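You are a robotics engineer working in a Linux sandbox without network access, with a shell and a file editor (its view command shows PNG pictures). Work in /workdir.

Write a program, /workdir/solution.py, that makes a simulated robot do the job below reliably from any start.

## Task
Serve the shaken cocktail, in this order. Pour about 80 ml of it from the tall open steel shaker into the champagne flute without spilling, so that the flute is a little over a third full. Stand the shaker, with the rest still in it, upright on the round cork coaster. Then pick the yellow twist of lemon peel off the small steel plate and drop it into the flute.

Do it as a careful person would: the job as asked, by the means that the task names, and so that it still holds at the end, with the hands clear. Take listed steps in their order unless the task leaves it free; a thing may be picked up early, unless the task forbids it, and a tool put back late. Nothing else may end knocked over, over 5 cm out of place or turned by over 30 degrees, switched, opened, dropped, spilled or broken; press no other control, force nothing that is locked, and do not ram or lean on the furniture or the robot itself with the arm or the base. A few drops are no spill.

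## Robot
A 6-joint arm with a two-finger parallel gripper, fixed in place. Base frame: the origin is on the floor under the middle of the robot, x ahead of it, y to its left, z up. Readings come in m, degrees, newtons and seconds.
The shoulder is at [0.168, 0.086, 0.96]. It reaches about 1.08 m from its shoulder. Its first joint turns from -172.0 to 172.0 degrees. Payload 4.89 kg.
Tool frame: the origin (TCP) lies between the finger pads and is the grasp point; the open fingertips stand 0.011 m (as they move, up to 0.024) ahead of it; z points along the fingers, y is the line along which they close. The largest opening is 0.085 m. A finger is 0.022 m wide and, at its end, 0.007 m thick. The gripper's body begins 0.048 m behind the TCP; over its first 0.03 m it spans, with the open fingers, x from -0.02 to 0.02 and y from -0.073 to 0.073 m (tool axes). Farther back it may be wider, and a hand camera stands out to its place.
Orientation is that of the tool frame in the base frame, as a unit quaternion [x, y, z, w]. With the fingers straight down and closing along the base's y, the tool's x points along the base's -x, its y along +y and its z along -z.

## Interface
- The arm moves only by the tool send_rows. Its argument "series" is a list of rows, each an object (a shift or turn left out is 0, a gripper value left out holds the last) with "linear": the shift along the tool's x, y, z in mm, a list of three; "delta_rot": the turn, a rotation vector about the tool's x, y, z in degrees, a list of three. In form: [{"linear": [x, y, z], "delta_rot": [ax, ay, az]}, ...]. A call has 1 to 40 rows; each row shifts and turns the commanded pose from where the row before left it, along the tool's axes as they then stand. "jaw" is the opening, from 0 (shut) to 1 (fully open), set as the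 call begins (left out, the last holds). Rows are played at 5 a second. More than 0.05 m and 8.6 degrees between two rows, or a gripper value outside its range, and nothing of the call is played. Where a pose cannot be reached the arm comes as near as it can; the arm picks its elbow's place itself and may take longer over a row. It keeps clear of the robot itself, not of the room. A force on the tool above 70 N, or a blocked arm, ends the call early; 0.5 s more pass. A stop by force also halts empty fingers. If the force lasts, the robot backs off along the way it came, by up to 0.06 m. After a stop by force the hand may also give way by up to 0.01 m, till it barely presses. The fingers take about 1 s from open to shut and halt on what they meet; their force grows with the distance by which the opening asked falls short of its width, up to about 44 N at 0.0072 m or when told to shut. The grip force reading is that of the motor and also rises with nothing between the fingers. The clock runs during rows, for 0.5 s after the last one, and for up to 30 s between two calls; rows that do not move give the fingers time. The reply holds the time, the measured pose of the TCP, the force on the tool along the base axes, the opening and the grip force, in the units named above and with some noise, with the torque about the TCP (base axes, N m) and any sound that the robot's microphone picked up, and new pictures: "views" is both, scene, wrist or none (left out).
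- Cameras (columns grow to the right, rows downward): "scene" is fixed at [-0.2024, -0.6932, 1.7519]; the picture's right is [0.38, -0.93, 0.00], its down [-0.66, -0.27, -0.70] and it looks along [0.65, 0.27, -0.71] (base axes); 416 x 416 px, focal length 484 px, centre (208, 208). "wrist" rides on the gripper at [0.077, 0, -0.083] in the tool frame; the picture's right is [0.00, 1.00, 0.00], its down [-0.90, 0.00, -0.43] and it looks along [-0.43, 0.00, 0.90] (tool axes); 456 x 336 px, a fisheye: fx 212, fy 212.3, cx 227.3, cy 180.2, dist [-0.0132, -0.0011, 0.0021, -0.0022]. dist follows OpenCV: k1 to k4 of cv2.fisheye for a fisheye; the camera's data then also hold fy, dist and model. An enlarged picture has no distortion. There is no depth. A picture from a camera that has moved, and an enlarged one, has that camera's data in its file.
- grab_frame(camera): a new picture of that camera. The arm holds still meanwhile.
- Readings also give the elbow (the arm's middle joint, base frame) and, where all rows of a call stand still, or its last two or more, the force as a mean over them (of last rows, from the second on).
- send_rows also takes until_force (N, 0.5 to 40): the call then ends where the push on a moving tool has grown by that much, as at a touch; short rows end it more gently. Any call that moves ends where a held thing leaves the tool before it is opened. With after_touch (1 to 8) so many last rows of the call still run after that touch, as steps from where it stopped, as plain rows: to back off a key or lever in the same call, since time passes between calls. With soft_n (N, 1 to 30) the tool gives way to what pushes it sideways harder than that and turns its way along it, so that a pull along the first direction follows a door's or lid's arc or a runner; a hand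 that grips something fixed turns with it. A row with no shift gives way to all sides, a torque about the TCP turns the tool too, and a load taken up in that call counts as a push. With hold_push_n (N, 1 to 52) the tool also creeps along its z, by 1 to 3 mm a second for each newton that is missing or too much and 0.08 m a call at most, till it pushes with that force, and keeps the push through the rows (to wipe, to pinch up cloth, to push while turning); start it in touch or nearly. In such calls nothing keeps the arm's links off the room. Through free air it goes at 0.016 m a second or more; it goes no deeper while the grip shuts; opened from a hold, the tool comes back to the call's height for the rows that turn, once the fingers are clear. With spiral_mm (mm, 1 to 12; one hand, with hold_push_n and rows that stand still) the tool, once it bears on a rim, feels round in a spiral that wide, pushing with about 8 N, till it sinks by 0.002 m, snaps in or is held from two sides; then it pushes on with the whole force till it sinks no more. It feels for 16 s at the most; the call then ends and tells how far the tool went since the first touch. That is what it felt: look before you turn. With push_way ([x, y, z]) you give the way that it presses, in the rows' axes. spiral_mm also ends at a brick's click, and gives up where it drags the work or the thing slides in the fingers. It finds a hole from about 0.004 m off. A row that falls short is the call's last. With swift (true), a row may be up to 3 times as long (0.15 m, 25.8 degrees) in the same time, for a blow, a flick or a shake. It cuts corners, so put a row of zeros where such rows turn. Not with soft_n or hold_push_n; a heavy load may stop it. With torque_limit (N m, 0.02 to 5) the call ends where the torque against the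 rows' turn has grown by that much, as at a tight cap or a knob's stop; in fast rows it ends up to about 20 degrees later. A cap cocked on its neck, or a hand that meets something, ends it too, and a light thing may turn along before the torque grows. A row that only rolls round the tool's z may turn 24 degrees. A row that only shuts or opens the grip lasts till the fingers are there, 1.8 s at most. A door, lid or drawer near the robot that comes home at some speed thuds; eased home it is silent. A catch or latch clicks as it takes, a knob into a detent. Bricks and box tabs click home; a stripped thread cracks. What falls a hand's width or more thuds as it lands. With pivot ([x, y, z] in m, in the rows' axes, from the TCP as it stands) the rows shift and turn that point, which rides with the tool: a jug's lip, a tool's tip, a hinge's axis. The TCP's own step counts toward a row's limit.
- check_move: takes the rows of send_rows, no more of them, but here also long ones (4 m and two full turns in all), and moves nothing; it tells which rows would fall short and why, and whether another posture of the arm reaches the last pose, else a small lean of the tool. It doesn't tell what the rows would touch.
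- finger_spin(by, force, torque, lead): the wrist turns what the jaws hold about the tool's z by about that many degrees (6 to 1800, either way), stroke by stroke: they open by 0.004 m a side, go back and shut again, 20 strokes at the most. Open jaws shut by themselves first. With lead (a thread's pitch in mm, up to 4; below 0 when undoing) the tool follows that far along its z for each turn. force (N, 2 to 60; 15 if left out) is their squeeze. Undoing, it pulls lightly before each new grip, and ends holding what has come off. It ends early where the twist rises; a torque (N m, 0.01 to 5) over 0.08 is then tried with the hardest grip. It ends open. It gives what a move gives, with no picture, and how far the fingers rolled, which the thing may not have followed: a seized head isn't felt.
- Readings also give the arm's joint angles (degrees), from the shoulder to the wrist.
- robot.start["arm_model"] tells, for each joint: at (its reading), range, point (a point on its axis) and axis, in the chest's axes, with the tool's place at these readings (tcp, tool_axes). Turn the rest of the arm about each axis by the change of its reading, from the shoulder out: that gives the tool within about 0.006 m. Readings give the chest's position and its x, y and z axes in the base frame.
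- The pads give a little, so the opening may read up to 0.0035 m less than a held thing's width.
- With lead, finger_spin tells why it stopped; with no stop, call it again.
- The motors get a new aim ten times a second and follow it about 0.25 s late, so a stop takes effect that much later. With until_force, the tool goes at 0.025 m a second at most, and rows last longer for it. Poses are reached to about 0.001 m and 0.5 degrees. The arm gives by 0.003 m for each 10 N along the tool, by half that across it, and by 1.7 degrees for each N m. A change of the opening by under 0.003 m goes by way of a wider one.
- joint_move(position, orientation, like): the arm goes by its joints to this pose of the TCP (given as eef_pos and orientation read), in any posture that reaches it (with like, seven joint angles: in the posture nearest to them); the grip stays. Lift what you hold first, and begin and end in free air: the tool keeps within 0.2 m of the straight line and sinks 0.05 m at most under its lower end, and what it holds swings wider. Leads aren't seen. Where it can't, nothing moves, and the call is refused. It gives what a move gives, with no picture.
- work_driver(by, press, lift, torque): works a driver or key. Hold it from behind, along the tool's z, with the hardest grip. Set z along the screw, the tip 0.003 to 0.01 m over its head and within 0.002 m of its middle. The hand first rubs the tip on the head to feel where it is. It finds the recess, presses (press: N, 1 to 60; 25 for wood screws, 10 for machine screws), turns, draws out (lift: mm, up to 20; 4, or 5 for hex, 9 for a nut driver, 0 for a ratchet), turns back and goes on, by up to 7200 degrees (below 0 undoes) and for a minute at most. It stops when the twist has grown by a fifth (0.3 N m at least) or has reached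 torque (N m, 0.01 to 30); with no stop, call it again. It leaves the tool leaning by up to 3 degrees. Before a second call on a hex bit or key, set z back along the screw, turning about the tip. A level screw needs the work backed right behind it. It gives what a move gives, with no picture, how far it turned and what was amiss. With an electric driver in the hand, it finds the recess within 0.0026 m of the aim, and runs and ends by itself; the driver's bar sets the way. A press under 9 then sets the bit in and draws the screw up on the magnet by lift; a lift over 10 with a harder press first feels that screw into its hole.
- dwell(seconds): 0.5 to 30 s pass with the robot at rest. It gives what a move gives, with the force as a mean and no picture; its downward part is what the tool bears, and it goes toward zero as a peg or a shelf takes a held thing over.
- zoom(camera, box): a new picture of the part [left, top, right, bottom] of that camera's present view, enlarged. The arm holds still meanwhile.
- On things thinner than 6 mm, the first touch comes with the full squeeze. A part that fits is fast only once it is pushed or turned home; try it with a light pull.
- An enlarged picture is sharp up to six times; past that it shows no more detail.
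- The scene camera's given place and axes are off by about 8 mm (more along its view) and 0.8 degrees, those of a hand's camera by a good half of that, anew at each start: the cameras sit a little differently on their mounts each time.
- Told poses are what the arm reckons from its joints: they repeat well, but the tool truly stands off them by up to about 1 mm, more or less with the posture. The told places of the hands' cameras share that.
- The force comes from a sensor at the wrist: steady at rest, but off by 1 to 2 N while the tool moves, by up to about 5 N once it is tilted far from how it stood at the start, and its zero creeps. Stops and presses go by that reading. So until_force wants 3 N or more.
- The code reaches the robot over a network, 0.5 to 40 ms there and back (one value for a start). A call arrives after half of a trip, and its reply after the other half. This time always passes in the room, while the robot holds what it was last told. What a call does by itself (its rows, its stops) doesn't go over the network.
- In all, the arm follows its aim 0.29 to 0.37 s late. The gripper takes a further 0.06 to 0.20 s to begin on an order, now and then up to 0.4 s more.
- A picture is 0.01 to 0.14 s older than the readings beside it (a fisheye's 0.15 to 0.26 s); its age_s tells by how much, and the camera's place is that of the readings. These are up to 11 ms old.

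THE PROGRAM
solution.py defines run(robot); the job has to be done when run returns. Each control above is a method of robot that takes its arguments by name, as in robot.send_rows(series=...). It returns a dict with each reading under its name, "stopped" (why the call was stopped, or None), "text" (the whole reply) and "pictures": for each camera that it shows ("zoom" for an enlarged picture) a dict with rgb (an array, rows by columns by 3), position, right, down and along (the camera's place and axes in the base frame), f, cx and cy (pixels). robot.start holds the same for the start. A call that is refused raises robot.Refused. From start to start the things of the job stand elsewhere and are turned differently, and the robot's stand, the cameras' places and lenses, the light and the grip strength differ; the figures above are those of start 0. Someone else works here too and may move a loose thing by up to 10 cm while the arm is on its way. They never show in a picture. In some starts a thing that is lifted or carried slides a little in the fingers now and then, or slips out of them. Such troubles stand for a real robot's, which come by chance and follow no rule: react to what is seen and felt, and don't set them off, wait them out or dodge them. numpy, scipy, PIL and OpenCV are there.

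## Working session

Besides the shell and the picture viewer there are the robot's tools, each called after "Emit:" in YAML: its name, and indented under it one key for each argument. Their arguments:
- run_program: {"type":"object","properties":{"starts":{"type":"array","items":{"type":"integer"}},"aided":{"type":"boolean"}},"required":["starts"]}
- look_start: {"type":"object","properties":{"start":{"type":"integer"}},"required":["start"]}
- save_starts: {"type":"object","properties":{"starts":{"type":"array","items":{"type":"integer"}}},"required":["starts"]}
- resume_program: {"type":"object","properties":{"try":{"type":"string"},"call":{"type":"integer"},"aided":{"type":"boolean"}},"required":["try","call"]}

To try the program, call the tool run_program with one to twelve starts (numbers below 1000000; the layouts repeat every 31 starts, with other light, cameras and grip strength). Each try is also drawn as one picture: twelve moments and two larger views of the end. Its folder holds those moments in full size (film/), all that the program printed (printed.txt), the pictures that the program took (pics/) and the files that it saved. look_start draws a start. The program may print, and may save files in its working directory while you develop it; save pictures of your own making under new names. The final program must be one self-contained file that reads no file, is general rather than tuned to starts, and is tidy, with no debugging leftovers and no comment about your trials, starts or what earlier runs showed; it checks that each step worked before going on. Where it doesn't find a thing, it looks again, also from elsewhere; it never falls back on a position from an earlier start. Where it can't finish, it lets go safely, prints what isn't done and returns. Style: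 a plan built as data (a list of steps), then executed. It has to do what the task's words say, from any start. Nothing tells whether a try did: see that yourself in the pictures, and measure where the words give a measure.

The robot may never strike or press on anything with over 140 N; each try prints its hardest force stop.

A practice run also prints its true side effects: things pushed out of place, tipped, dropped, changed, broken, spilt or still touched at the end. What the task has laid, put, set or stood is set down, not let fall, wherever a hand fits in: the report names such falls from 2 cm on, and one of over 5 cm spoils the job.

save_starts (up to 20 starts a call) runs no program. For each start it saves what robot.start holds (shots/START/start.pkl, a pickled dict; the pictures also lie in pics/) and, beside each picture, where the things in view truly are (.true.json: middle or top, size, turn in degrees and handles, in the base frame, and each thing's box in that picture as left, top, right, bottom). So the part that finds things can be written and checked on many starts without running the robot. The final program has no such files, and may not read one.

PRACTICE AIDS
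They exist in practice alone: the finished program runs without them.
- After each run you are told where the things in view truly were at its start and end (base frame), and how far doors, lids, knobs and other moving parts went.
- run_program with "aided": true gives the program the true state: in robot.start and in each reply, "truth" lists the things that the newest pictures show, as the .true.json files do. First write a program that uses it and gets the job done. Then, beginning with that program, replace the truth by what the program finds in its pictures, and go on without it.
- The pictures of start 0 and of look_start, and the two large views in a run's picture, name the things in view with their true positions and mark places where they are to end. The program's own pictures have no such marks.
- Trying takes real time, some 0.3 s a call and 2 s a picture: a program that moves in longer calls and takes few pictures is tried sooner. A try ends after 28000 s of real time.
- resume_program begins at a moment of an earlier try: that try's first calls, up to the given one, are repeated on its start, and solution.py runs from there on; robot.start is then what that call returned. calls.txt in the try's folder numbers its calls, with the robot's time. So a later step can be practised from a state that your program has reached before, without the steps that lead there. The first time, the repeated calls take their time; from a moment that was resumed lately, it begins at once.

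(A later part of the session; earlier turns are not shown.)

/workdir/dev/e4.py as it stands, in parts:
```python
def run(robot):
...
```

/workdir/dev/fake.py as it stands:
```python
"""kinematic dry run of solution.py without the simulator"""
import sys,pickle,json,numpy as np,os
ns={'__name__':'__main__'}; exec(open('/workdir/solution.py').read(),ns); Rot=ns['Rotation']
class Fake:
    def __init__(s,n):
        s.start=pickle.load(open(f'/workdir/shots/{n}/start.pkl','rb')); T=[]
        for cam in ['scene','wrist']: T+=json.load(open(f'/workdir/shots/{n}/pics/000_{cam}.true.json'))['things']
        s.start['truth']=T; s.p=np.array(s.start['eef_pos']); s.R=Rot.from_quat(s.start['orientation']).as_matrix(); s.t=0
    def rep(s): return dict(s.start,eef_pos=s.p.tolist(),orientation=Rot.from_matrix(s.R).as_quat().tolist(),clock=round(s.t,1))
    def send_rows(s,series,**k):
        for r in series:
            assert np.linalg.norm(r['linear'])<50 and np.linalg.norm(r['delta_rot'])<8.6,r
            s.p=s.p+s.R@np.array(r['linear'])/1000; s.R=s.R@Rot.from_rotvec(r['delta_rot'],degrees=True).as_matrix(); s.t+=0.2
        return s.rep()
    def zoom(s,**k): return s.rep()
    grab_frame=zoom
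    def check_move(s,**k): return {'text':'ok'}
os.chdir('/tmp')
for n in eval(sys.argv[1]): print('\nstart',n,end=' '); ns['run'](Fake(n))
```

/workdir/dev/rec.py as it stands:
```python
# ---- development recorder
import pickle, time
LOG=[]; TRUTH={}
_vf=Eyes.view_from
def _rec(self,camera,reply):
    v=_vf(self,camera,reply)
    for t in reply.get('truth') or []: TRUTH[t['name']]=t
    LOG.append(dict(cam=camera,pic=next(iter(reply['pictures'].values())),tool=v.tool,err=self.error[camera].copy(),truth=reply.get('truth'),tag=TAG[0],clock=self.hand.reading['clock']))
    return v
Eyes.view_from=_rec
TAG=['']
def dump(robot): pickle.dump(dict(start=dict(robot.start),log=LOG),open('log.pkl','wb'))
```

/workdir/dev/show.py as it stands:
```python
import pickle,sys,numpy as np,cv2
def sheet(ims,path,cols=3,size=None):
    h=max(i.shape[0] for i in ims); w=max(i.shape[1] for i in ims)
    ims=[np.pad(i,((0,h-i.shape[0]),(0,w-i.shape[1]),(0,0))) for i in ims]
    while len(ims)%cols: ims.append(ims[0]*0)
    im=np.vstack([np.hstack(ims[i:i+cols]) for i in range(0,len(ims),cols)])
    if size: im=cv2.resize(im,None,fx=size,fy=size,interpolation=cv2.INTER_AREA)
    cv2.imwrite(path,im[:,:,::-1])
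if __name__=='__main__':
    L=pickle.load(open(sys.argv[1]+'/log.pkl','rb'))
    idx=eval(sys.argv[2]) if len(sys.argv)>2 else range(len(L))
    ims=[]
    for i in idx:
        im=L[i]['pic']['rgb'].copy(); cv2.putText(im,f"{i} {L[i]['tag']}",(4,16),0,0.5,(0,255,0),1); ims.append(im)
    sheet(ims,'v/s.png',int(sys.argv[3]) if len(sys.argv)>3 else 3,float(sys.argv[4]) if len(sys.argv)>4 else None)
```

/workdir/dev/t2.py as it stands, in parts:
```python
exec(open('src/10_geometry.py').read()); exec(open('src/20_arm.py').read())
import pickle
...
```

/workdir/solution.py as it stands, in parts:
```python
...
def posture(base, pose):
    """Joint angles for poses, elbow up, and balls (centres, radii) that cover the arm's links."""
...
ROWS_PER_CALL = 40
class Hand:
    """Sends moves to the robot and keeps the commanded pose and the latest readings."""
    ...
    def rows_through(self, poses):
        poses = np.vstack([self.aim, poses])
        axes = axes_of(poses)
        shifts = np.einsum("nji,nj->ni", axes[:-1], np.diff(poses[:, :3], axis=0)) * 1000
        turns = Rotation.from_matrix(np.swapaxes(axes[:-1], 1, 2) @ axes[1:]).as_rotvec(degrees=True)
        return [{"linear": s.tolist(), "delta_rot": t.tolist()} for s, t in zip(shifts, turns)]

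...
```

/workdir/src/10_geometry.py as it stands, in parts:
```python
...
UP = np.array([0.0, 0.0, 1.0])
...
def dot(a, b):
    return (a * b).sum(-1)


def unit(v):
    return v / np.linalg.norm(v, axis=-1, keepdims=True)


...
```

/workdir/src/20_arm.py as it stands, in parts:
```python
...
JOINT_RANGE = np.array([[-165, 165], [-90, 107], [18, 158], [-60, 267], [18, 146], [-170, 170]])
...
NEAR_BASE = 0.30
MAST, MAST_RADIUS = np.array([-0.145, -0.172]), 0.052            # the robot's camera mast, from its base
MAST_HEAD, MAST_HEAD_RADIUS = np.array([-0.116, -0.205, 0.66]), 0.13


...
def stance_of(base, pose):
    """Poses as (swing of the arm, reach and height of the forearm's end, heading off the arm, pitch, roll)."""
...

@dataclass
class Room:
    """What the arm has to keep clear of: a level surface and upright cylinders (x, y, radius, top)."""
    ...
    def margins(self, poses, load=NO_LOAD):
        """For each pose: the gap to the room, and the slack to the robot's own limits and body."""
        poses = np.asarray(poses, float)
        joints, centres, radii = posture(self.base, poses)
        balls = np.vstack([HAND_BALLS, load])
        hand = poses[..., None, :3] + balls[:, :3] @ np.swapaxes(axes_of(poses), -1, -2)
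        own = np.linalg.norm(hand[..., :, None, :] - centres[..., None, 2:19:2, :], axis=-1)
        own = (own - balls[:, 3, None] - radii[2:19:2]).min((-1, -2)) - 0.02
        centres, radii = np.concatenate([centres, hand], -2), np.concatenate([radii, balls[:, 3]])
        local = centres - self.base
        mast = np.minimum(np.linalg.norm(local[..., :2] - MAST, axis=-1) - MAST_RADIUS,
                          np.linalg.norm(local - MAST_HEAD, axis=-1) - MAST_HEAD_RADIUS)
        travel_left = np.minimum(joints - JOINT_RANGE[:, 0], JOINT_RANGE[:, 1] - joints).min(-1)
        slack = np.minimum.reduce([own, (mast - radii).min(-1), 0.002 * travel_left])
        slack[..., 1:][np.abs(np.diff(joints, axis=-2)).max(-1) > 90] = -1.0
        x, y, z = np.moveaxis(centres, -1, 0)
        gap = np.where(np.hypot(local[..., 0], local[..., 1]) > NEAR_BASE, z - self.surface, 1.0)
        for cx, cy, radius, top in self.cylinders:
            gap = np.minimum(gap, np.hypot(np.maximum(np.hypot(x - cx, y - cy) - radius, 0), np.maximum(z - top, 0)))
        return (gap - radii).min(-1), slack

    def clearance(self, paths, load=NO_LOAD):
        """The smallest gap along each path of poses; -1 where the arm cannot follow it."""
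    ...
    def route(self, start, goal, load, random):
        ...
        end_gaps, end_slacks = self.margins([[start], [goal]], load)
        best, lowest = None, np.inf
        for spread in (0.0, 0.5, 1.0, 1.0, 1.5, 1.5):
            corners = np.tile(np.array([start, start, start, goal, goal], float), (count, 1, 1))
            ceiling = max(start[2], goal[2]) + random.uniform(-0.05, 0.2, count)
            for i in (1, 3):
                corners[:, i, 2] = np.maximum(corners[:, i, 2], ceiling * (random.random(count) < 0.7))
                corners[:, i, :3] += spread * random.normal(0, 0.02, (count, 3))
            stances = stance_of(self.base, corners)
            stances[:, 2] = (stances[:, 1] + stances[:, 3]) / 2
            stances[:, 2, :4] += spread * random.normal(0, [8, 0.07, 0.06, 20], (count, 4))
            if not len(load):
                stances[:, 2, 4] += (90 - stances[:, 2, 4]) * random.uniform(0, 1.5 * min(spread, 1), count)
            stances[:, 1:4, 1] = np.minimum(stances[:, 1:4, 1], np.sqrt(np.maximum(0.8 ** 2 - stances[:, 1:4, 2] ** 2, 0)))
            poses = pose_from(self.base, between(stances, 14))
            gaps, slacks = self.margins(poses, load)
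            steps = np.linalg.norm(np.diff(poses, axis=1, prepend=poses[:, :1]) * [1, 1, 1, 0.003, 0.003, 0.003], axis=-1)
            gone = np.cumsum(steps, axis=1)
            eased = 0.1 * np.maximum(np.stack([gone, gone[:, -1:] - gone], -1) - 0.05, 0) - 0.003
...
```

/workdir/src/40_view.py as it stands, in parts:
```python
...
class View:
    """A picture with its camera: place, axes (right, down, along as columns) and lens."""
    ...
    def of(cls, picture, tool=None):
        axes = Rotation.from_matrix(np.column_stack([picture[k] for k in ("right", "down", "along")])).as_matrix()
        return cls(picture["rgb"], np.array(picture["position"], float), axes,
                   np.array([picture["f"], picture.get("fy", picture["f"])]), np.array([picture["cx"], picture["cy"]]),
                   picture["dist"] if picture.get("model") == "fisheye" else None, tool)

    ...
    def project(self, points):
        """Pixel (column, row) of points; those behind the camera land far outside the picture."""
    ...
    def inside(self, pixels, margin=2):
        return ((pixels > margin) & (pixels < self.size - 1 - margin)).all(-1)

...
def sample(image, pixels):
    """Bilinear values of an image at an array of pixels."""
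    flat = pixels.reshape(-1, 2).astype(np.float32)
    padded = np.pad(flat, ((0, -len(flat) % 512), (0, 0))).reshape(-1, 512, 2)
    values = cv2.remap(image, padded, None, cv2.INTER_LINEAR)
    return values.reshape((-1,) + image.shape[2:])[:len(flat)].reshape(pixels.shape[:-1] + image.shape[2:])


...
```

View /workdir/v/s.png

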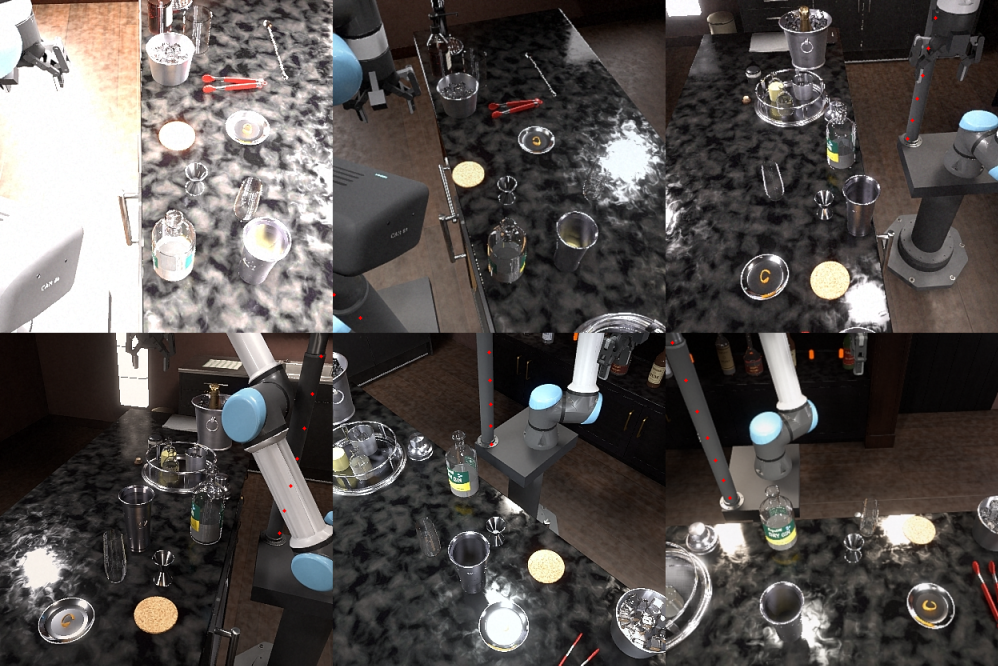

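```bash
cd /workdir && sed -i "s|    L=pickle.load(open(sys.argv\[1\]+'/log.pkl','rb'))|    L=pickle.load(open(sys.argv[1]+'/log.pkl','rb')); L=L['log'] if isinstance(L,dict) else L|" dev/show.py && python3 dev/show.py runs/012_start2 "range(12)" 4 0.9
python3 - <<'E'
s=open('/workdir/dev/e4.py').read()
pre='''
_cm=Hand.can_follow
N=[0]
def _cf(self,poses):
    kept = np.unique(np.linspace(0, len(poses) - 1, ROWS_PER_CALL).round().astype(int))
    t=self.robot.check_move(series=self.rows_through(poses[kept]))["text"]
    if 'fall short' in t:
        N[0]+=1
        if N[0]<4:
            print('\\nCM',t[:700]); j=posture(np.array([0.06,0,0.96]),poses[kept])[0]; print(j[::4].round().astype(int).tolist())
    return 'fall short' not in t
Hand.can_follow=_cf
'''
open('/workdir/dev/e4b.py','w').write(pre+s)
E
cat src/[1-4]*.py dev/rec.py dev/e4b.py > solution.py
```

```text
(no output)
```

View /workdir/v/s.png

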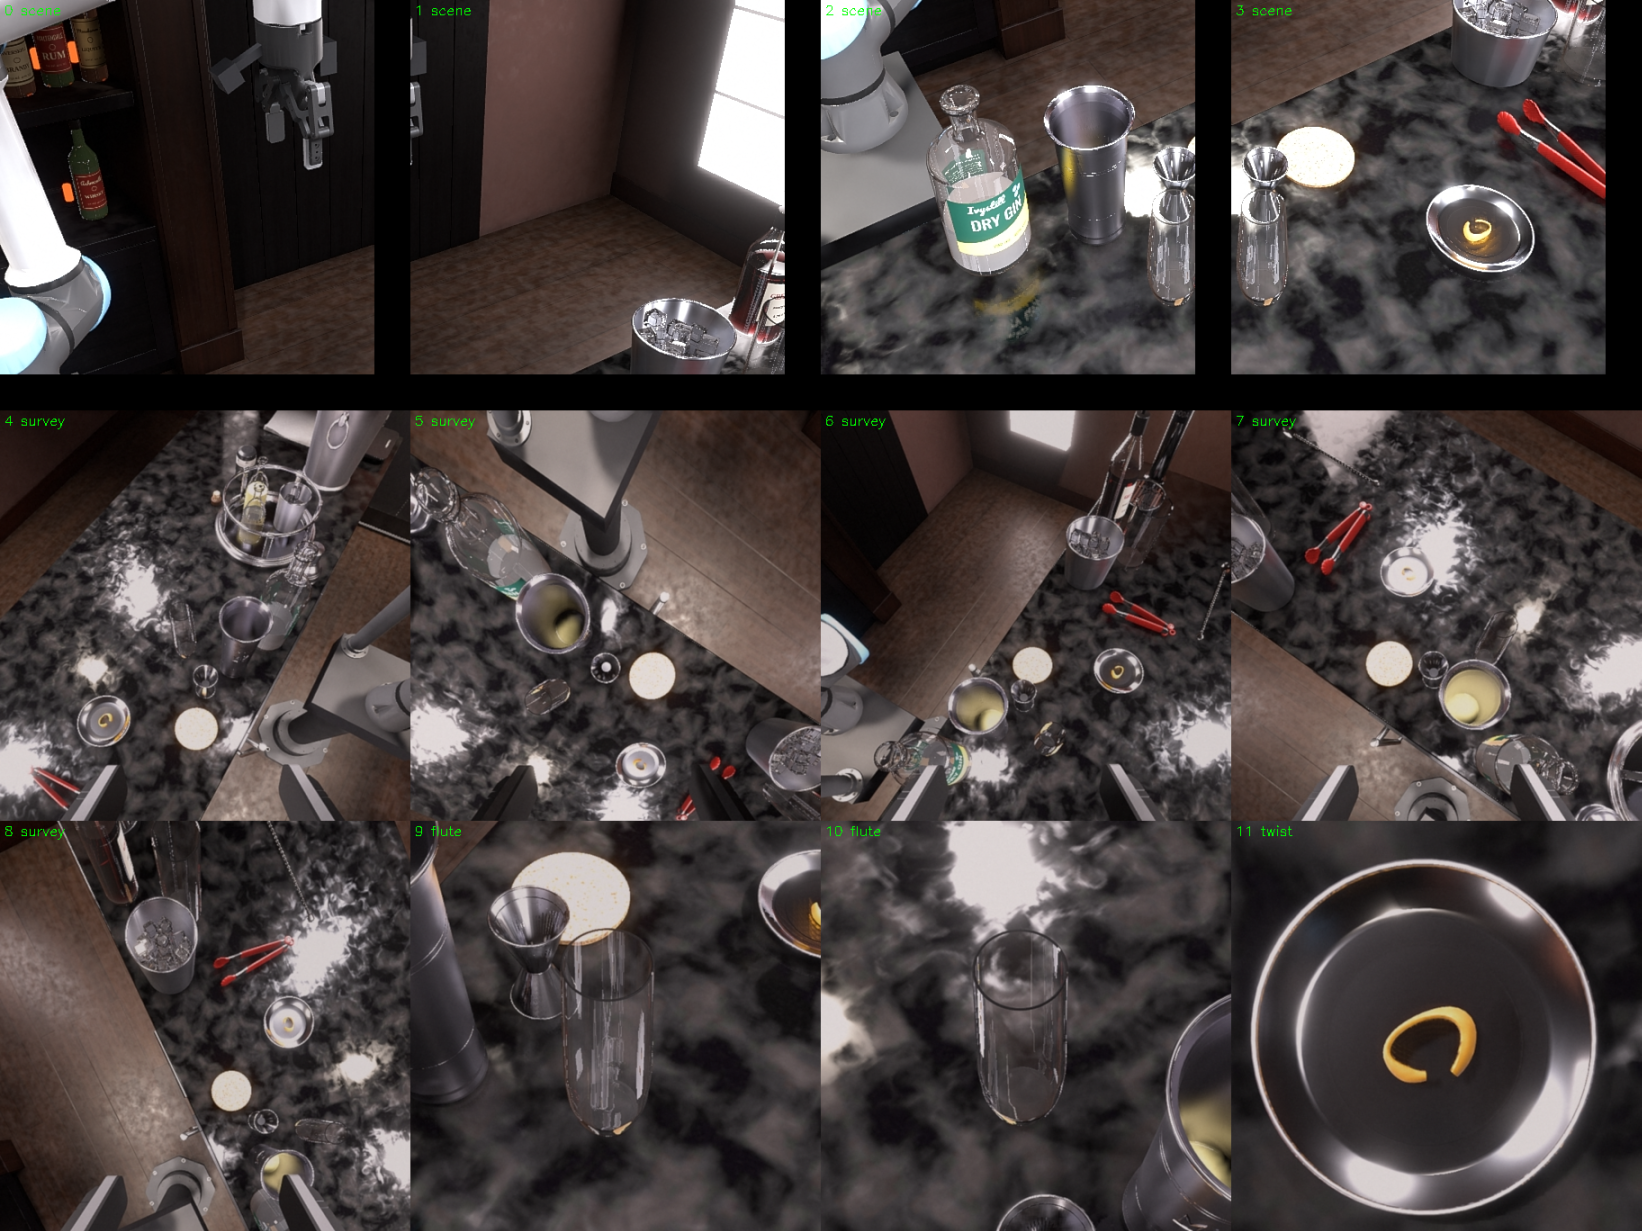

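Emit:
run_program:
  starts: [7,17]
  aided: true

```text
start 7: the program ran to its end; ended at 29 s after 38 calls; force stops 0; side effects: none; picture: runs/013_start7/film.png
truly, at the start (base frame, m): cocktail shaker middle [0.557, -0.334, 1.008], turned 10.0 degrees; champagne flute middle [0.44, -0.267, 0.991], turned 5.0 degrees; coaster middle [0.612, -0.049, 0.923], turned 122.0 degrees; lemon twist middle [0.761, -0.1, 0.927], turned 45.0 degrees; jigger middle [0.513, -0.116, 0.958], turned 45.0 degrees; Ivystill gin bottle middle [0.319, -0.215, 1.036], turned 51.0 degrees
truly, at the end (base frame, m): cocktail shaker middle [0.557, -0.334, 1.008], turned 10.0 degrees; champagne flute middle [0.44, -0.267, 0.991], turned 5.0 degrees; coaster middle [0.612, -0.049, 0.923], turned 122.0 degrees; lemon twist middle [0.761, -0.1, 0.927], turned 45.0 degrees; shaker cap middle [0.154, -0.38, 0.988], turned 45.0 degrees; Ivystill gin bottle middle [0.319, -0.215, 1.036], turned 51.0 degrees; strainer lid middle [0.154, -0.38, 0.958], turned 45.0 degrees; sugar syrup bottle middle [0.257, -0.552, 0.985], turned -30.0 degrees; ice cube middle [0.153, -0.565, 0.99], turned 43.0 degrees; gallery tray middle [0.202, -0.573, 0.963], turned 45.0 degrees; ice cup middle [0.133, -0.574, 0.964], turned 45.0 degrees; ice cube middle [0.147, -0.589, 0.965], turned 44.0 degrees; ice cube middle [0.121, -0.594, 0.989], turned 48.0 degrees; lemon juice bottle middle [0.216, -0.644, 0.985], turned 40.0 degrees; jigger middle [0.513, -0.116, 0.958], turned 45.0 degrees; gin stopper middle [0.311, -0.728, 0.932], turned 45.0 degrees
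50 -90 4.4 11|81 -180 8.9 19|50 90 13.4 26|50 45 16.5 31|68 35 19.7 37|43 60 24.7 44|
CM would fall short: row 8, 9, 10, 11, 12, 13, 14, 15, 16, 17, 18, 19, 20, 21, 22 (row 8: the arm would meet the robot's body; short by 0.01 m and 0.0 degrees; another posture of the arm reaches the last pose)
[[-101, -10, 101, 58, 54, 43], [-101, -10, 94, 52, 54, 43], [-101, -9, 88, 46, 54, 43], [-88, -10, 87, 36, 67, 24], [-69, -10, 89, 33, 90, 0], [-53, -11, 91, 38, 108, -19], [-33, -12, 93, 54, 126, -49], [-17, -13, 95, 77, 132, -83], [-11, -13, 99, 91, 132, -97], [-11, -14, 105, 97, 132, -97]]

CM would fall short: row 8, 9, 10, 11, 12, 13, 14, 15, 16, 17, 18, 19, 20, 21, 22 (row 8: the arm would meet the robot's body; short by 0.015 m and 0.0 degrees; another posture of the arm reaches the last pose)
[[-101, -10, 101, 58, 54, 43], [-101, -10, 93, 51, 54, 43], [-101, -9, 87, 45, 54, 43], [-88, -9, 85, 35, 67, 24], [-69, -10, 88, 32, 90, 0], [-53, -11, 90, 37, 108, -19], [-33, -12, 92, 53, 126, -49], [-17, -13, 94, 76, 132, -83], [-11, -13, 99, 90, 132, -97], [-11, -14, 105, 96, 132, -97]]

CM would fall short: row 8, 9, 10, 11, 12, 13, 14, 15, 16, 17, 18, 19, 20, 21 (row 8: the arm would meet the robot's body; short by 0.014 m and 0.0 degrees; another posture of the arm reaches the last pose)
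[[-101, -10, 101, 58, 54, 43], [-101, -10, 94, 51, 54, 43], [-101, -9, 87, 45, 54, 43], [-88, -7, 83, 36, 65, 26], [-69, -5, 82, 32, 85, 5], [-53, -3, 80, 34, 101, -11], [-34, 0, 78, 44, 118, -35], [-18, 2, 77, 59, 128, -60], [-12, 2, 81, 71, 131, -72], [-12, 2, 87, 77, 131, -72]]
SETBACK no free way for the arm

start 17: the program ran to its end; ended at 7 s after 20 calls; force stops 0; side effects: none; picture: runs/013_start17/film.png
truly, at the start (base frame, m): cocktail shaker middle [0.226, -0.552, 1.008], turned 105.0 degrees; champagne flute middle [0.362, -0.561, 0.991], turned -59.0 degrees; coaster middle [0.441, -0.427, 0.923], turned 20.0 degrees; lemon twist middle [0.518, -0.609, 0.927], turned 0.0 degrees; foil cork cage middle [-0.409, -0.474, 1.205], turned 0.0 degrees; sugar syrup bottle middle [-0.159, -0.572, 0.985], turned -75.0 degrees; ice cube middle [-0.242, -0.508, 0.99], turned -2.0 degrees; lemon juice bottle middle [-0.252, -0.608, 0.985], turned -5.0 degrees; ice cube middle [-0.284, -0.505, 0.989], turned 3.0 degrees; shaker cap middle [-0.11, -0.378, 0.988], turned 0.0 degrees; ice cube middle [-0.263, -0.521, 0.965], turned -1.0 degrees; ice cube middle [-0.246, -0.49, 0.966], turned 0.0 degrees; gallery tray middle [-0.212, -0.548, 0.963], turned 0.0 degrees; ice cup middle [-0.262, -0.5, 0.964], turned 0.0 degrees; ice cube middle [-0.278, -0.488, 0.966], turned 0.0 degrees
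truly, at the end (base frame, m): cocktail shaker middle [0.226, -0.552, 1.008], turned 105.0 degrees; champagne flute middle [0.362, -0.561, 0.991], turned -59.0 degrees; coaster middle [0.441, -0.427, 0.923], turned 20.0 degrees; lemon twist middle [0.518, -0.609, 0.927], turned 0.0 degrees; foil cork cage middle [-0.409, -0.474, 1.205], turned 0.0 degrees; sugar syrup bottle middle [-0.159, -0.572, 0.985], turned -75.0 degrees; ice cube middle [-0.242, -0.508, 0.99], turned -2.0 degrees; lemon juice bottle middle [-0.252, -0.608, 0.985], turned -5.0 degrees; ice cube middle [-0.284, -0.505, 0.989], turned 3.0 degrees; shaker cap middle [-0.11, -0.378, 0.988], turned 0.0 degrees; ice cube middle [-0.263, -0.521, 0.965], turned -1.0 degrees; ice cube middle [-0.246, -0.49, 0.966], turned 0.0 degrees; gallery tray middle [-0.212, -0.548, 0.963], turned 0.0 degrees; ice cup middle [-0.262, -0.5, 0.964], turned 0.0 degrees; ice cube middle [-0.278, -0.488, 0.966], turned 0.0 degrees

CM would fall short: row 1, 2, 3, 4, 5, 6, 7, 8, 9, 10, 11, 12, 13, 14, 15, 16, 17, 18, 19, 20, 21, 22, 23, 24, 25, 26, 27, 28, 29, 30, 31, 32, 33, 34, 35, 36, 37, 38, 39, 40 (row 1: the arm would meet the robot's body; short by 0.005 m and 0.0 degrees; another posture of the arm reaches the last pose)
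[[-115, 37, 6, 43, 90, -115], [-113, 32, 17, 48, 90, -113], [-111, 29, 22, 51, 90, -111], [-99, 27, 24, 50, 89, -110], [-81, 24, 24, 48, 89, -110], [-68, 21, 25, 46, 91, -107], [-54, 12, 28, 40, 109, -90], [-43, 8, 26, 24, 123, -73], [-39, 7, 37, 28, 127, -65], [-39, 17, 42, 42, 127, -64]]

CM would fall short: row 1, 2, 3, 4, 5, 6, 7, 8, 9, 10, 11, 12, 13, 14, 15, 16, 17, 18, 19, 20, 21, 22, 23, 24, 25, 26, 27, 28, 29, 30, 31, 32, 33, 34, 35, 36, 37, 38, 39, 40 (row 1: the arm would meet the robot's body; short by 0.004 m and 0.0 degrees; another posture of the arm reaches the last pose)
[[-115, 37, 6, 43, 90, -115], [-113, 32, 17, 48, 90, -113], [-111, 29, 22, 51, 90, -111], [-100, 27, 24, 50, 89, -100], [-85, 25, 24, 49, 87, -85], [-72, 24, 24, 49, 88, -75], [-56, 27, 29, 50, 107, -71], [-42, 30, 30, 46, 121, -65], [-37, 30, 32, 45, 127, -63], [-38, 27, 36, 47, 127, -64]]

CM would fall short: row 1, 2, 3, 4, 5, 6, 7, 8, 9, 10, 11, 12, 13, 14, 15, 16, 17, 18, 19, 20, 21, 22, 23, 24, 25, 26, 27, 28, 29, 30, 31, 32, 33, 34, 35, 36, 37, 38, 39, 40 (row 1: the arm would meet the robot's body; short by 0.006 m and 0.0 degrees; another posture of the arm reaches the last pose)
[[-115, 36, 7, 43, 90, -115], [-113, 31, 17, 47, 90, -113], [-110, 27, 22, 49, 90, -110], [-98, 27, 23, 50, 91, -101], [-80, 27, 23, 50, 93, -87], [-66, 27, 23, 49, 97, -77], [-54, 28, 24, 44, 111, -69], [-44, 29, 23, 36, 121, -59], [-41, 28, 32, 39, 125, -56], [-43, 28, 40, 48, 125, -57]]
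SETBACK no free way for the arm
```

```bash
cd /workdir && python3 - <<'E'
s=open('src/20_arm.py').read()
s=s.replace('''MAST, MAST_RADIUS = np.array([-0.145, -0.172]), 0.052            # the robot's camera mast, from its base
MAST_HEAD, MAST_HEAD_RADIUS = np.array([-0.116, -0.205, 0.66]), 0.13
''','''MAST = [(-0.145, -0.172, 0.037, -1.0), (-0.116, -0.205, 0.12, 0.52)]      # x, y, radius, lower end; from the base
''')
s=s.replace('''        mast = np.minimum(np.linalg.norm(local[..., :2] - MAST, axis=-1) - MAST_RADIUS,
                          np.linalg.norm(local - MAST_HEAD, axis=-1) - MAST_HEAD_RADIUS)
        travel_left = np.minimum(joints - JOINT_RANGE[:, 0], JOINT_RANGE[:, 1] - joints).min(-1)
        slack = np.minimum.reduce([own, (mast - radii).min(-1), 0.002 * travel_left])
''','''        travel_left = np.minimum(joints - JOINT_RANGE[:, 0], JOINT_RANGE[:, 1] - joints).min(-1)
        slack = np.minimum(own, 0.002 * travel_left)
''')
s=s.replace('''        for cx, cy, radius, top in self.cylinders:
            gap = np.minimum(gap, np.hypot(np.maximum(np.hypot(x - cx, y - cy) - radius, 0), np.maximum(z - top, 0)))
''','''        for cx, cy, radius, top in self.cylinders:
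            gap = np.minimum(gap, cylinder_gap(x - cx, y - cy, z - top, radius))
        for cx, cy, radius, end in MAST:
            gap = np.minimum(gap, cylinder_gap(local[..., 0] - cx, local[..., 1] - cy, end - local[..., 2], radius))
''')
s=s.replace('''@dataclass
class Room:''','''def cylinder_gap(x, y, beyond_end, radius):
    return np.hypot(np.maximum(np.hypot(x, y) - radius, 0), np.maximum(beyond_end, 0))


@dataclass
class Room:''')
s=s.replace('''            stances = stance_of(self.base, corners)
''','''            stances = stance_of(self.base, corners)
            stances[:, 1, 0] += spread * random.normal(0, 12, count) * (random.random(count) < 0.3)
''')
open('src/20_arm.py','w').write(s)
E
cat src/[1-4]*.py dev/rec.py dev/e4b.py > solution.py; time python3 dev/fake.py "[7,17,11]"; cat dev/prof.py; python3 - <<'E'
import pickle,glob,json
seen={}
for f in sorted(glob.glob('/workdir/runs/012_*/log.pkl')):
    d=pickle.load(open(f,'rb'))
    for e in d['log']:
        for t in e['truth'] or []:
            if t['name']!='ice cube': seen.setdefault(t['name'],(f[-18:-8],t))
for n,(f,t) in seen.items(): print(f,{k:v for k,v in t.items() if k!='box'})
E
```

```text
start 7 50 -90 3.4 0|81 -180 7.0 0|50 90 10.6 1|50 65 12.2 1|68 35 14.8 1|43 60 19.0 1|48 -60 27.6 2|78 -60 30.0 2|
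start 17 50 -100 6.0 1|81 -180 9.6 2|50 100 13.2 2|50 -25 22.0 2|68 15 32.0 2|43 90 36.4 3|48 -60 44.0 3|78 -60 45.8 3|
start 11 50 -80 3.6 0|89 -180 7.8 0|50 80 12.0 1|50 65 13.4 1|68 35 16.0 1|43 60 19.4 2|48 -60 29.0 3|78 -60 31.8 3|exec(open('dev/base.py').read())
import sys; sys.path.insert(0,'dev'); from show import sheet
def unwrap(c,xy,H,Rm,k=3):
    h=np.arange(H,-15,-1/k)[:,None]/1000; r=np.arange(-Rm,Rm,1/k)[None,:]/1000
    d=np.append(np.array(xy)-c['position'][:2],0); D=np.linalg.norm(d); d/=D; n=np.array([d[1],-d[0],0])
    P=np.append(xy,0.92)+h[...,None]*UP+(r*np.sqrt(1-(r/D)**2))[...,None]*n-(r*r/D)[...,None]*d
    u=project(c,P).astype(np.float32); im=cv2.remap(c['rgb'],u[...,0],u[...,1],cv2.INTER_CUBIC)
    im=(255*(im/255.)**0.6).astype(np.uint8)
    for y in range(0,H,20): cv2.line(im,(0,int((H-y)*k)),(12,int((H-y)*k)),(0,255,0)); cv2.putText(im,str(y),(14,int((H-y)*k)+4),0,0.35,(0,255,0))
    for x in range(-Rm//10*10+10,Rm,10):
        for y in range(0,H,10): im[int((H-y)*k)-1:int((H-y)*k)+1,int((x+Rm)*k)]=(255,0,0)
    return im
if __name__=='__main__':
  L=pickle.load(open('runs/004_start0/log.pkl','rb'))
  sheet([unwrap(L[0]['pic'],[0.233,-0.592],200,60),unwrap(L[12]['pic'],[0.233,-0.592],200,60),unwrap(L[1]['pic'],[0.429,-0.678],200,60),unwrap(L[10]['pic'],[0.429,-0.678],200,60)],'v/s.png',4)
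012_start1 {'name': 'cocktail shaker', 'centre': [0.151, -0.561, 1.008], 'size': [0.094, 0.094, 0.176], 'yaw': -169.0, 'tilt': 0, 'foot_top_z': [0.92, 1.096]}
012_start1 {'name': 'champagne flute', 'centre': [0.295, -0.56, 0.991], 'size': [0.054, 0.054, 0.143], 'yaw': -4.0, 'tilt': 0, 'foot_top_z': [0.92, 1.063]}
012_start1 {'name': 'coaster', 'centre': [0.553, -0.408, 0.923], 'size': [0.1, 0.1, 0.006], 'yaw': 81.0, 'tilt': 0, 'foot_top_z': [0.92, 0.926]}
012_start1 {'name': 'lemon twist', 'centre': [0.568, -0.609, 0.927], 'size': [0.035, 0.026, 0.009], 'yaw': 0.0, 'tilt': 2, 'foot_top_z': [0.922, 0.932]}
012_start1 {'name': 'jigger', 'centre': [0.381, -0.445, 0.958], 'size': [0.052, 0.051, 0.076], 'yaw': 0.0, 'tilt': 0, 'foot_top_z': [0.92, 0.996]}
012_start1 {'name': 'ice pail', 'centre': [0.81, -0.4, 0.97], 'size': [0.14, 0.14, 0.1], 'yaw': 0.0, 'tilt': 0, 'foot_top_z': [0.92, 1.02]}
012_start1 {'name': 'Ivystill gin bottle', 'centre': [0.174, -0.378, 1.036], 'size': [0.091, 0.091, 0.232], 'yaw': 6.0, 'tilt': 0, 'foot_top_z': [0.92, 1.152]}
012_start1 {'name': 'garnish plate', 'centre': [0.57, -0.61, 0.926], 'size': [0.123, 0.123, 0.012], 'yaw': 0.0, 'tilt': 0, 'foot_top_z': [0.92, 0.931]}
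012_start1 {'name': 'shaker cap', 'centre': [-0.06, -0.378, 0.988], 'size': [0.049, 0.048, 0.026], 'yaw': 0.0, 'tilt': 0, 'foot_top_z': [0.975, 1.001]}
012_start1 {'name': 'strainer lid', 'centre': [-0.06, -0.378, 0.958], 'size': [0.091, 0.089, 0.076], 'yaw': 0.0, 'tilt': 0, 'foot_top_z': [0.92, 0.995]}
012_start1 {'name': 'sugar syrup bottle', 'centre': [-0.109, -0.572, 0.985], 'size': [0.062, 0.062, 0.118], 'yaw': -75.0, 'tilt': 0, 'foot_top_z': [0.926, 1.044]}
012_start1 {'name': 'gallery tray', 'centre': [-0.162, -0.548, 0.963], 'size': [0.307, 0.307, 0.087], 'yaw': 0.0, 'tilt': 0, 'foot_top_z': [0.92, 1.007]}
012_start1 {'name': 'ice tongs', 'centre': [0.73, -0.588, 0.935], 'size': [0.185, 0.036, 0.03], 'yaw': 88.0, 'tilt': 0, 'foot_top_z': [0.92, 0.95], 'handles': [[0.74, -0.609, 0.935]]}
12_start10 {'name': 'lemon juice bottle', 'centre': [-0.202, -0.658, 0.985], 'size': [0.062, 0.062, 0.118], 'yaw': -5.0, 'tilt': 0, 'foot_top_z': [0.926, 1.044]}
12_start10 {'name': 'gin stopper', 'centre': [-0.195, -0.785, 0.932], 'size': [0.033, 0.033, 0.025], 'yaw': 0.0, 'tilt': 180, 'foot_top_z': [0.92, 0.945]}
12_start10 {'name': 'ice cup', 'centre': [-0.212, -0.55, 0.964], 'size': [0.086, 0.086, 0.075], 'yaw': 0.0, 'tilt': 0, 'foot_top_z': [0.926, 1.001]}
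12_start10 {'name': 'mixing glass', 'centre': [0.922, -0.54, 0.988], 'size': [0.088, 0.088, 0.135], 'yaw': 0.0, 'tilt': 0, 'foot_top_z': [0.92, 1.055]}
12_start10 {'name': 'bar spoon', 'centre': [0.91, -0.805, 0.924], 'size': [0.29, 0.024, 0.007], 'yaw': 2.0, 'tilt': 0, 'foot_top_z': [0.92, 0.927], 'handles': [[0.867, -0.807, 0.923]]}
12_start17 {'name': 'foil cork cage', 'centre': [-0.409, -0.474, 1.205], 'size': [0.041, 0.041, 0.039], 'yaw': 0.0, 'tilt': 30, 'foot_top_z': [1.178, 1.232]}
real	0m9.875s
user	0m7.522s
sys	0m0.903s
```

```bash
cd /workdir && cat > dev/lib.py <<'E'
import glob,pickle,json,sys,time
sys.path.insert(0,'/workdir/dev')
from show import sheet
for _f in sorted(glob.glob('/workdir/src/*.py')): exec(compile(open(_f).read(),_f,'exec'))
np.set_printoptions(precision=4,suppress=True,linewidth=170)
def truth_of(s):
    T={}
    for cam in ['scene','wrist']:
        for t in json.load(open(f'/workdir/shots/{s%31}/pics/000_{cam}.true.json'))['things']: T[t['name']]=t
    P={n.split()[-1]:np.array(T[n]['centre'][:2]) for n in ['cocktail shaker','champagne flute','coaster','lemon twist']}
    tw=T['lemon twist']; Rz=Rotation.from_euler('z',tw['yaw'],degrees=True).as_matrix()[:2,:2]
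    for n,xy in dict(bottle=(.174,-.428),jigger=(.381,-.495),plate=(.57,-.66),lid=(-.06,-.428),tray=(-.162,-.598),pail=(.81,-.45),mixer=(.922,-.54)).items():
        P[n]=P['twist']+Rz@(np.array(xy)-[0.568,-0.659])
    return P
def load(run):
    d=pickle.load(open(f'/workdir/runs/{run}/log.pkl','rb')); V=[]
    for e in d['log']:
        v=View.of(e['pic'],e['tool']); V.append((e['tag'],v))
    return V,truth_of(int(run.split('start')[1])),d
def unwrap(v,xy,H,Rm,k=3):
    h=np.arange(H,-15,-1/k)[:,None]/1000; r=np.arange(-Rm,Rm,1/k)[None,:]/1000
    d=np.append(np.array(xy)-v.position[:2],0); D=np.linalg.norm(d); d/=D; n=np.array([d[1],-d[0],0])
    P=np.append(xy,0.92)+h[...,None]*UP+(r*np.sqrt(1-(r/D)**2))[...,None]*n-(r*r/D)[...,None]*d
    u=v.project(P).astype(np.float32); im=cv2.remap(v.rgb,u[...,0],u[...,1],cv2.INTER_CUBIC)
    im=(255*(im/255.)**0.6).astype(np.uint8)
    for y in range(0,H,20): cv2.line(im,(0,int((H-y)*k)),(12,int((H-y)*k)),(0,255,0)); cv2.putText(im,str(y),(14,int((H-y)*k)+4),0,0.35,(0,255,0))
    for x in range(-Rm//10*10+10,Rm,10):
        for y in range(0,H,10): im[int((H-y)*k)-1:int((H-y)*k)+1,int((x+Rm)*k)]=(255,0,0)
    return im
E
python3 - <<'E'
exec(open('/workdir/dev/lib.py').read())
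V,T,d=load('012_start2')
ims=[unwrap(V[2][1],T['bottle'],260,70),unwrap(V[2][1],T['shaker'],260,70),unwrap(V[3][1],T['jigger'],260,45),unwrap(V[9][1],T['jigger'],260,45)]
sheet(ims,'v/s.png',4)
E
```

```text
(no output)
```

View /workdir/v/s.png

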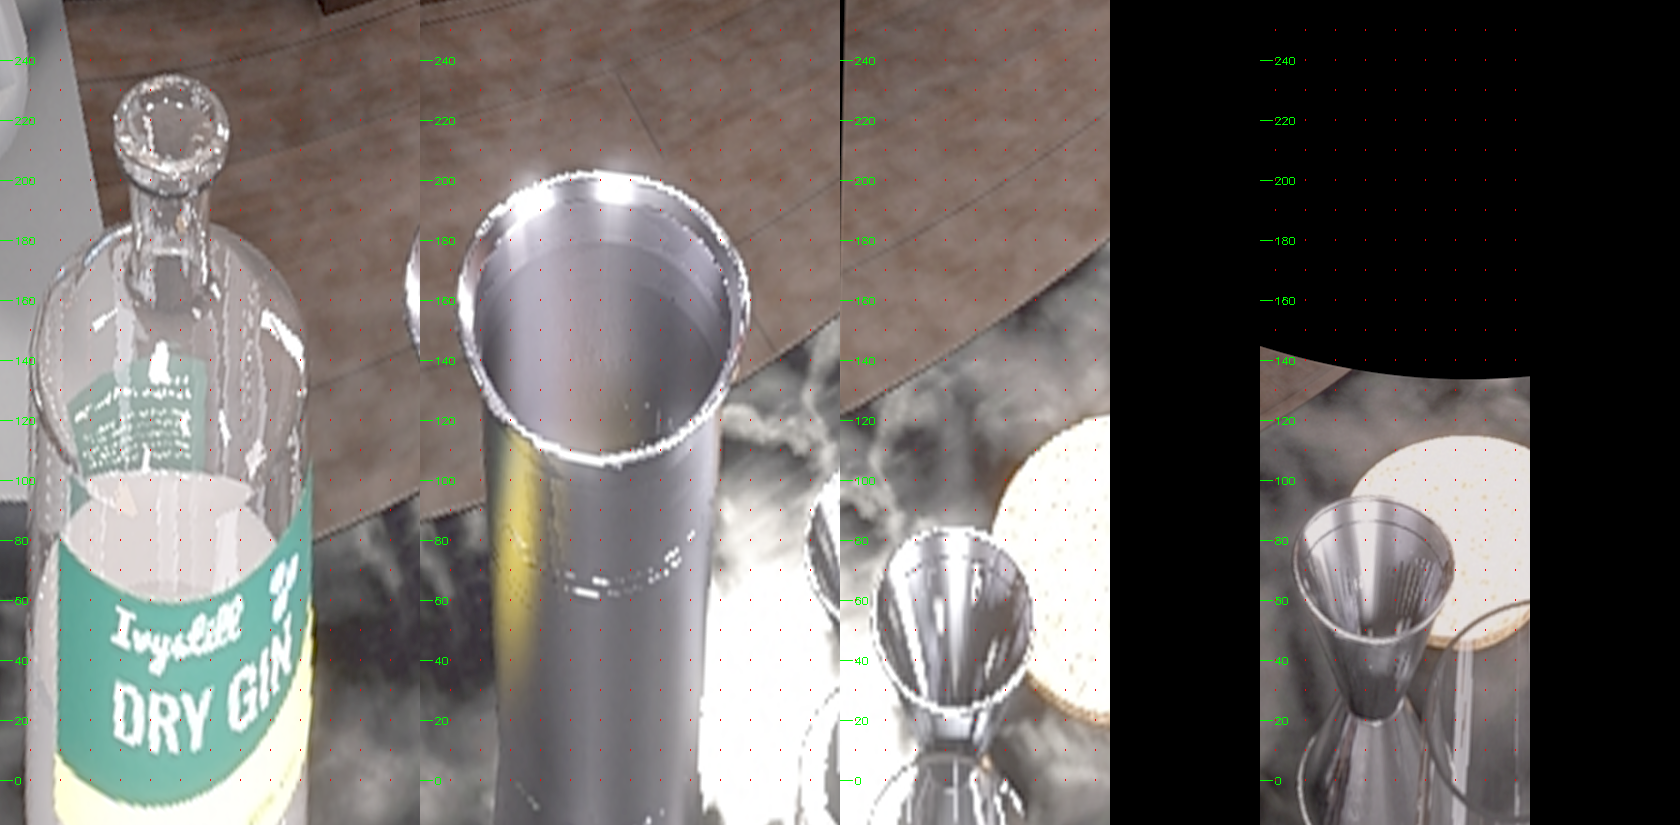

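```bash
cd /workdir && cat > src/50_shapes.py <<'E'
# ---------------------------------------------------------------- round things in pictures

@dataclass(frozen=True)
class Shape:
    """An upright round thing: its rims and the outline of its wall, as (radius, height) in millimetres."""
    name: str
    rims: tuple
    wall: tuple = ()

    @property
    def radius(self):
        return max(r for r, _ in self.rims + self.wall) / 1000

    @property
    def height(self):
        return max(h for _, h in self.rims + self.wall) / 1000

    def outline(self, foot, eye, count=24):
        """Points and tangents of the lines that the thing shows to an eye, and which of them are seen."""
        toward = eye - foot
        span = np.hypot(toward[..., 0], toward[..., 1])[..., None]
        facing = np.arctan2(toward[..., 1], toward[..., 0])[..., None]
        parts = []
        for r, h in np.array(self.rims) / 1000:
            angle = facing + np.linspace(0, 2 * np.pi, count, endpoint=False)
            parts.append((r, h, angle, np.ones(angle.shape, bool), None))
        if self.wall:
            wall = np.array(self.wall) / 1000
            length = np.concatenate([[0], np.cumsum(np.linalg.norm(np.diff(wall, axis=0), axis=1))])
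            marks = np.linspace(0, length[-1], count // 2 + 1)
            r, h = (np.interp(marks, length, column) for column in wall.T)
            r, h, slope = (r[1:] + r[:-1]) / 2, (h[1:] + h[:-1]) / 2, np.diff(r) / np.diff(h)
            cosine = (r + slope * (toward[..., 2:] - h)) / (span + 1e-6)
            for side in (-1, 1):
                parts.append((r, h, facing + side * np.arccos(np.clip(cosine, -1, 1)), np.abs(cosine) < 1, slope))
            angle = facing + np.linspace(-1.1, 1.1, count // 3)
            parts.append((*wall[0], angle, np.broadcast_to(cosine[..., :1] < 0.5, angle.shape), None))
        points, tangents = [], []
        for r, h, angle, _, slope in parts:
            cos, sin, zero = np.cos(angle), np.sin(angle), np.zeros_like(angle)
            points.append(foot[..., None, :] + np.stack([r * cos, r * sin, zero + h], -1))
            tangents.append(np.stack([-sin, cos, zero], -1) if slope is None else
                            unit(np.cross(np.stack([cos, sin, zero - slope], -1), points[-1] - eye)))
        return np.concatenate(points, -2), np.concatenate(tangents, -2), np.concatenate([p[3] for p in parts], -1)


SHAKER = Shape("shaker", ((46.3, 175),), ((33, 1), (32.5, 20), (40.5, 166)))
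FLUTE = Shape("flute", ((21, 142.5),), ((15, 1), (20.5, 8), (24.5, 22), (26.7, 50), (25.5, 90), (21.5, 143)))
COASTER = Shape("coaster", ((50, 4),))
PLATE = Shape("plate", ((61.5, 11), (44, 2)))
BOTTLE = Shape("bottle", ((19, 228),), ((45, 2), (45.5, 155), (38, 175), (15, 190), (13, 200), (13, 218)))
JIGGER = Shape("jigger", ((25.5, 76),), ((24, 0), (9, 32), (25.5, 76)))
PAIL = Shape("pail", ((69, 99),), ((56, 1), (69, 99)))


def line_map(rgb, blur=1.0):
    """For each pixel, how clearly a sharp line runs through it, as a vector at twice the angle of its normal."""
    tone = np.sqrt(rgb.astype(np.float32) + 4)
    tone = cv2.GaussianBlur(tone, (0, 0), 0.7) - cv2.GaussianBlur(tone, (0, 0), 2.0)
    across, down = cv2.Sobel(tone, cv2.CV_32F, 1, 0), cv2.Sobel(tone, cv2.CV_32F, 0, 1)
    moments = np.dstack([dot(across, across) - dot(down, down), 2 * dot(across, down), dot(across, across) + dot(down, down)])
    moments = cv2.GaussianBlur(moments, (0, 0), blur)
    return moments[..., :2] / (moments[..., 2:] + GRAIN * np.median(moments[..., 2]) + 1e-6)


GRAIN = 3.0


def match(view, lines, shape, feet):
    """How well the picture shows the shape at each foot point (-1 to 1), and the share of it that is in view."""
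    points, tangents, seen = shape.outline(feet, view.position)
    pixels = view.project(points)
    way = unit(view.project(points + 0.001 * tangents) - pixels + 1e-9)
    doubled = np.stack([way[..., 1] ** 2 - way[..., 0] ** 2, -2 * way[..., 0] * way[..., 1]], -1)
    shown = seen & view.inside(pixels)
    return (dot(sample(lines, pixels), doubled) * shown).sum(-1) / seen.sum(-1), shown.sum(-1) / seen.sum(-1)
E
cat > dev/p1.py <<'E'
exec(open('/workdir/dev/lib.py').read())
V,T,d=load(sys.argv[1])
ims=[]
for tag,v in V[2:]:
    L=line_map(v.rgb); m=np.linalg.norm(L,axis=2); a=np.arctan2(L[...,1],L[...,0])
    hsv=np.dstack([(a%(2*np.pi))/(2*np.pi)*180,np.full(m.shape,200),m*255]).astype(np.uint8)
    im=cv2.cvtColor(hsv,cv2.COLOR_HSV2RGB)
    ims.append(im)
sheet(ims[:8],'v/s.png',4,0.9)
E
python3 dev/p1.py 012_start2
```

```text
(no output)
```

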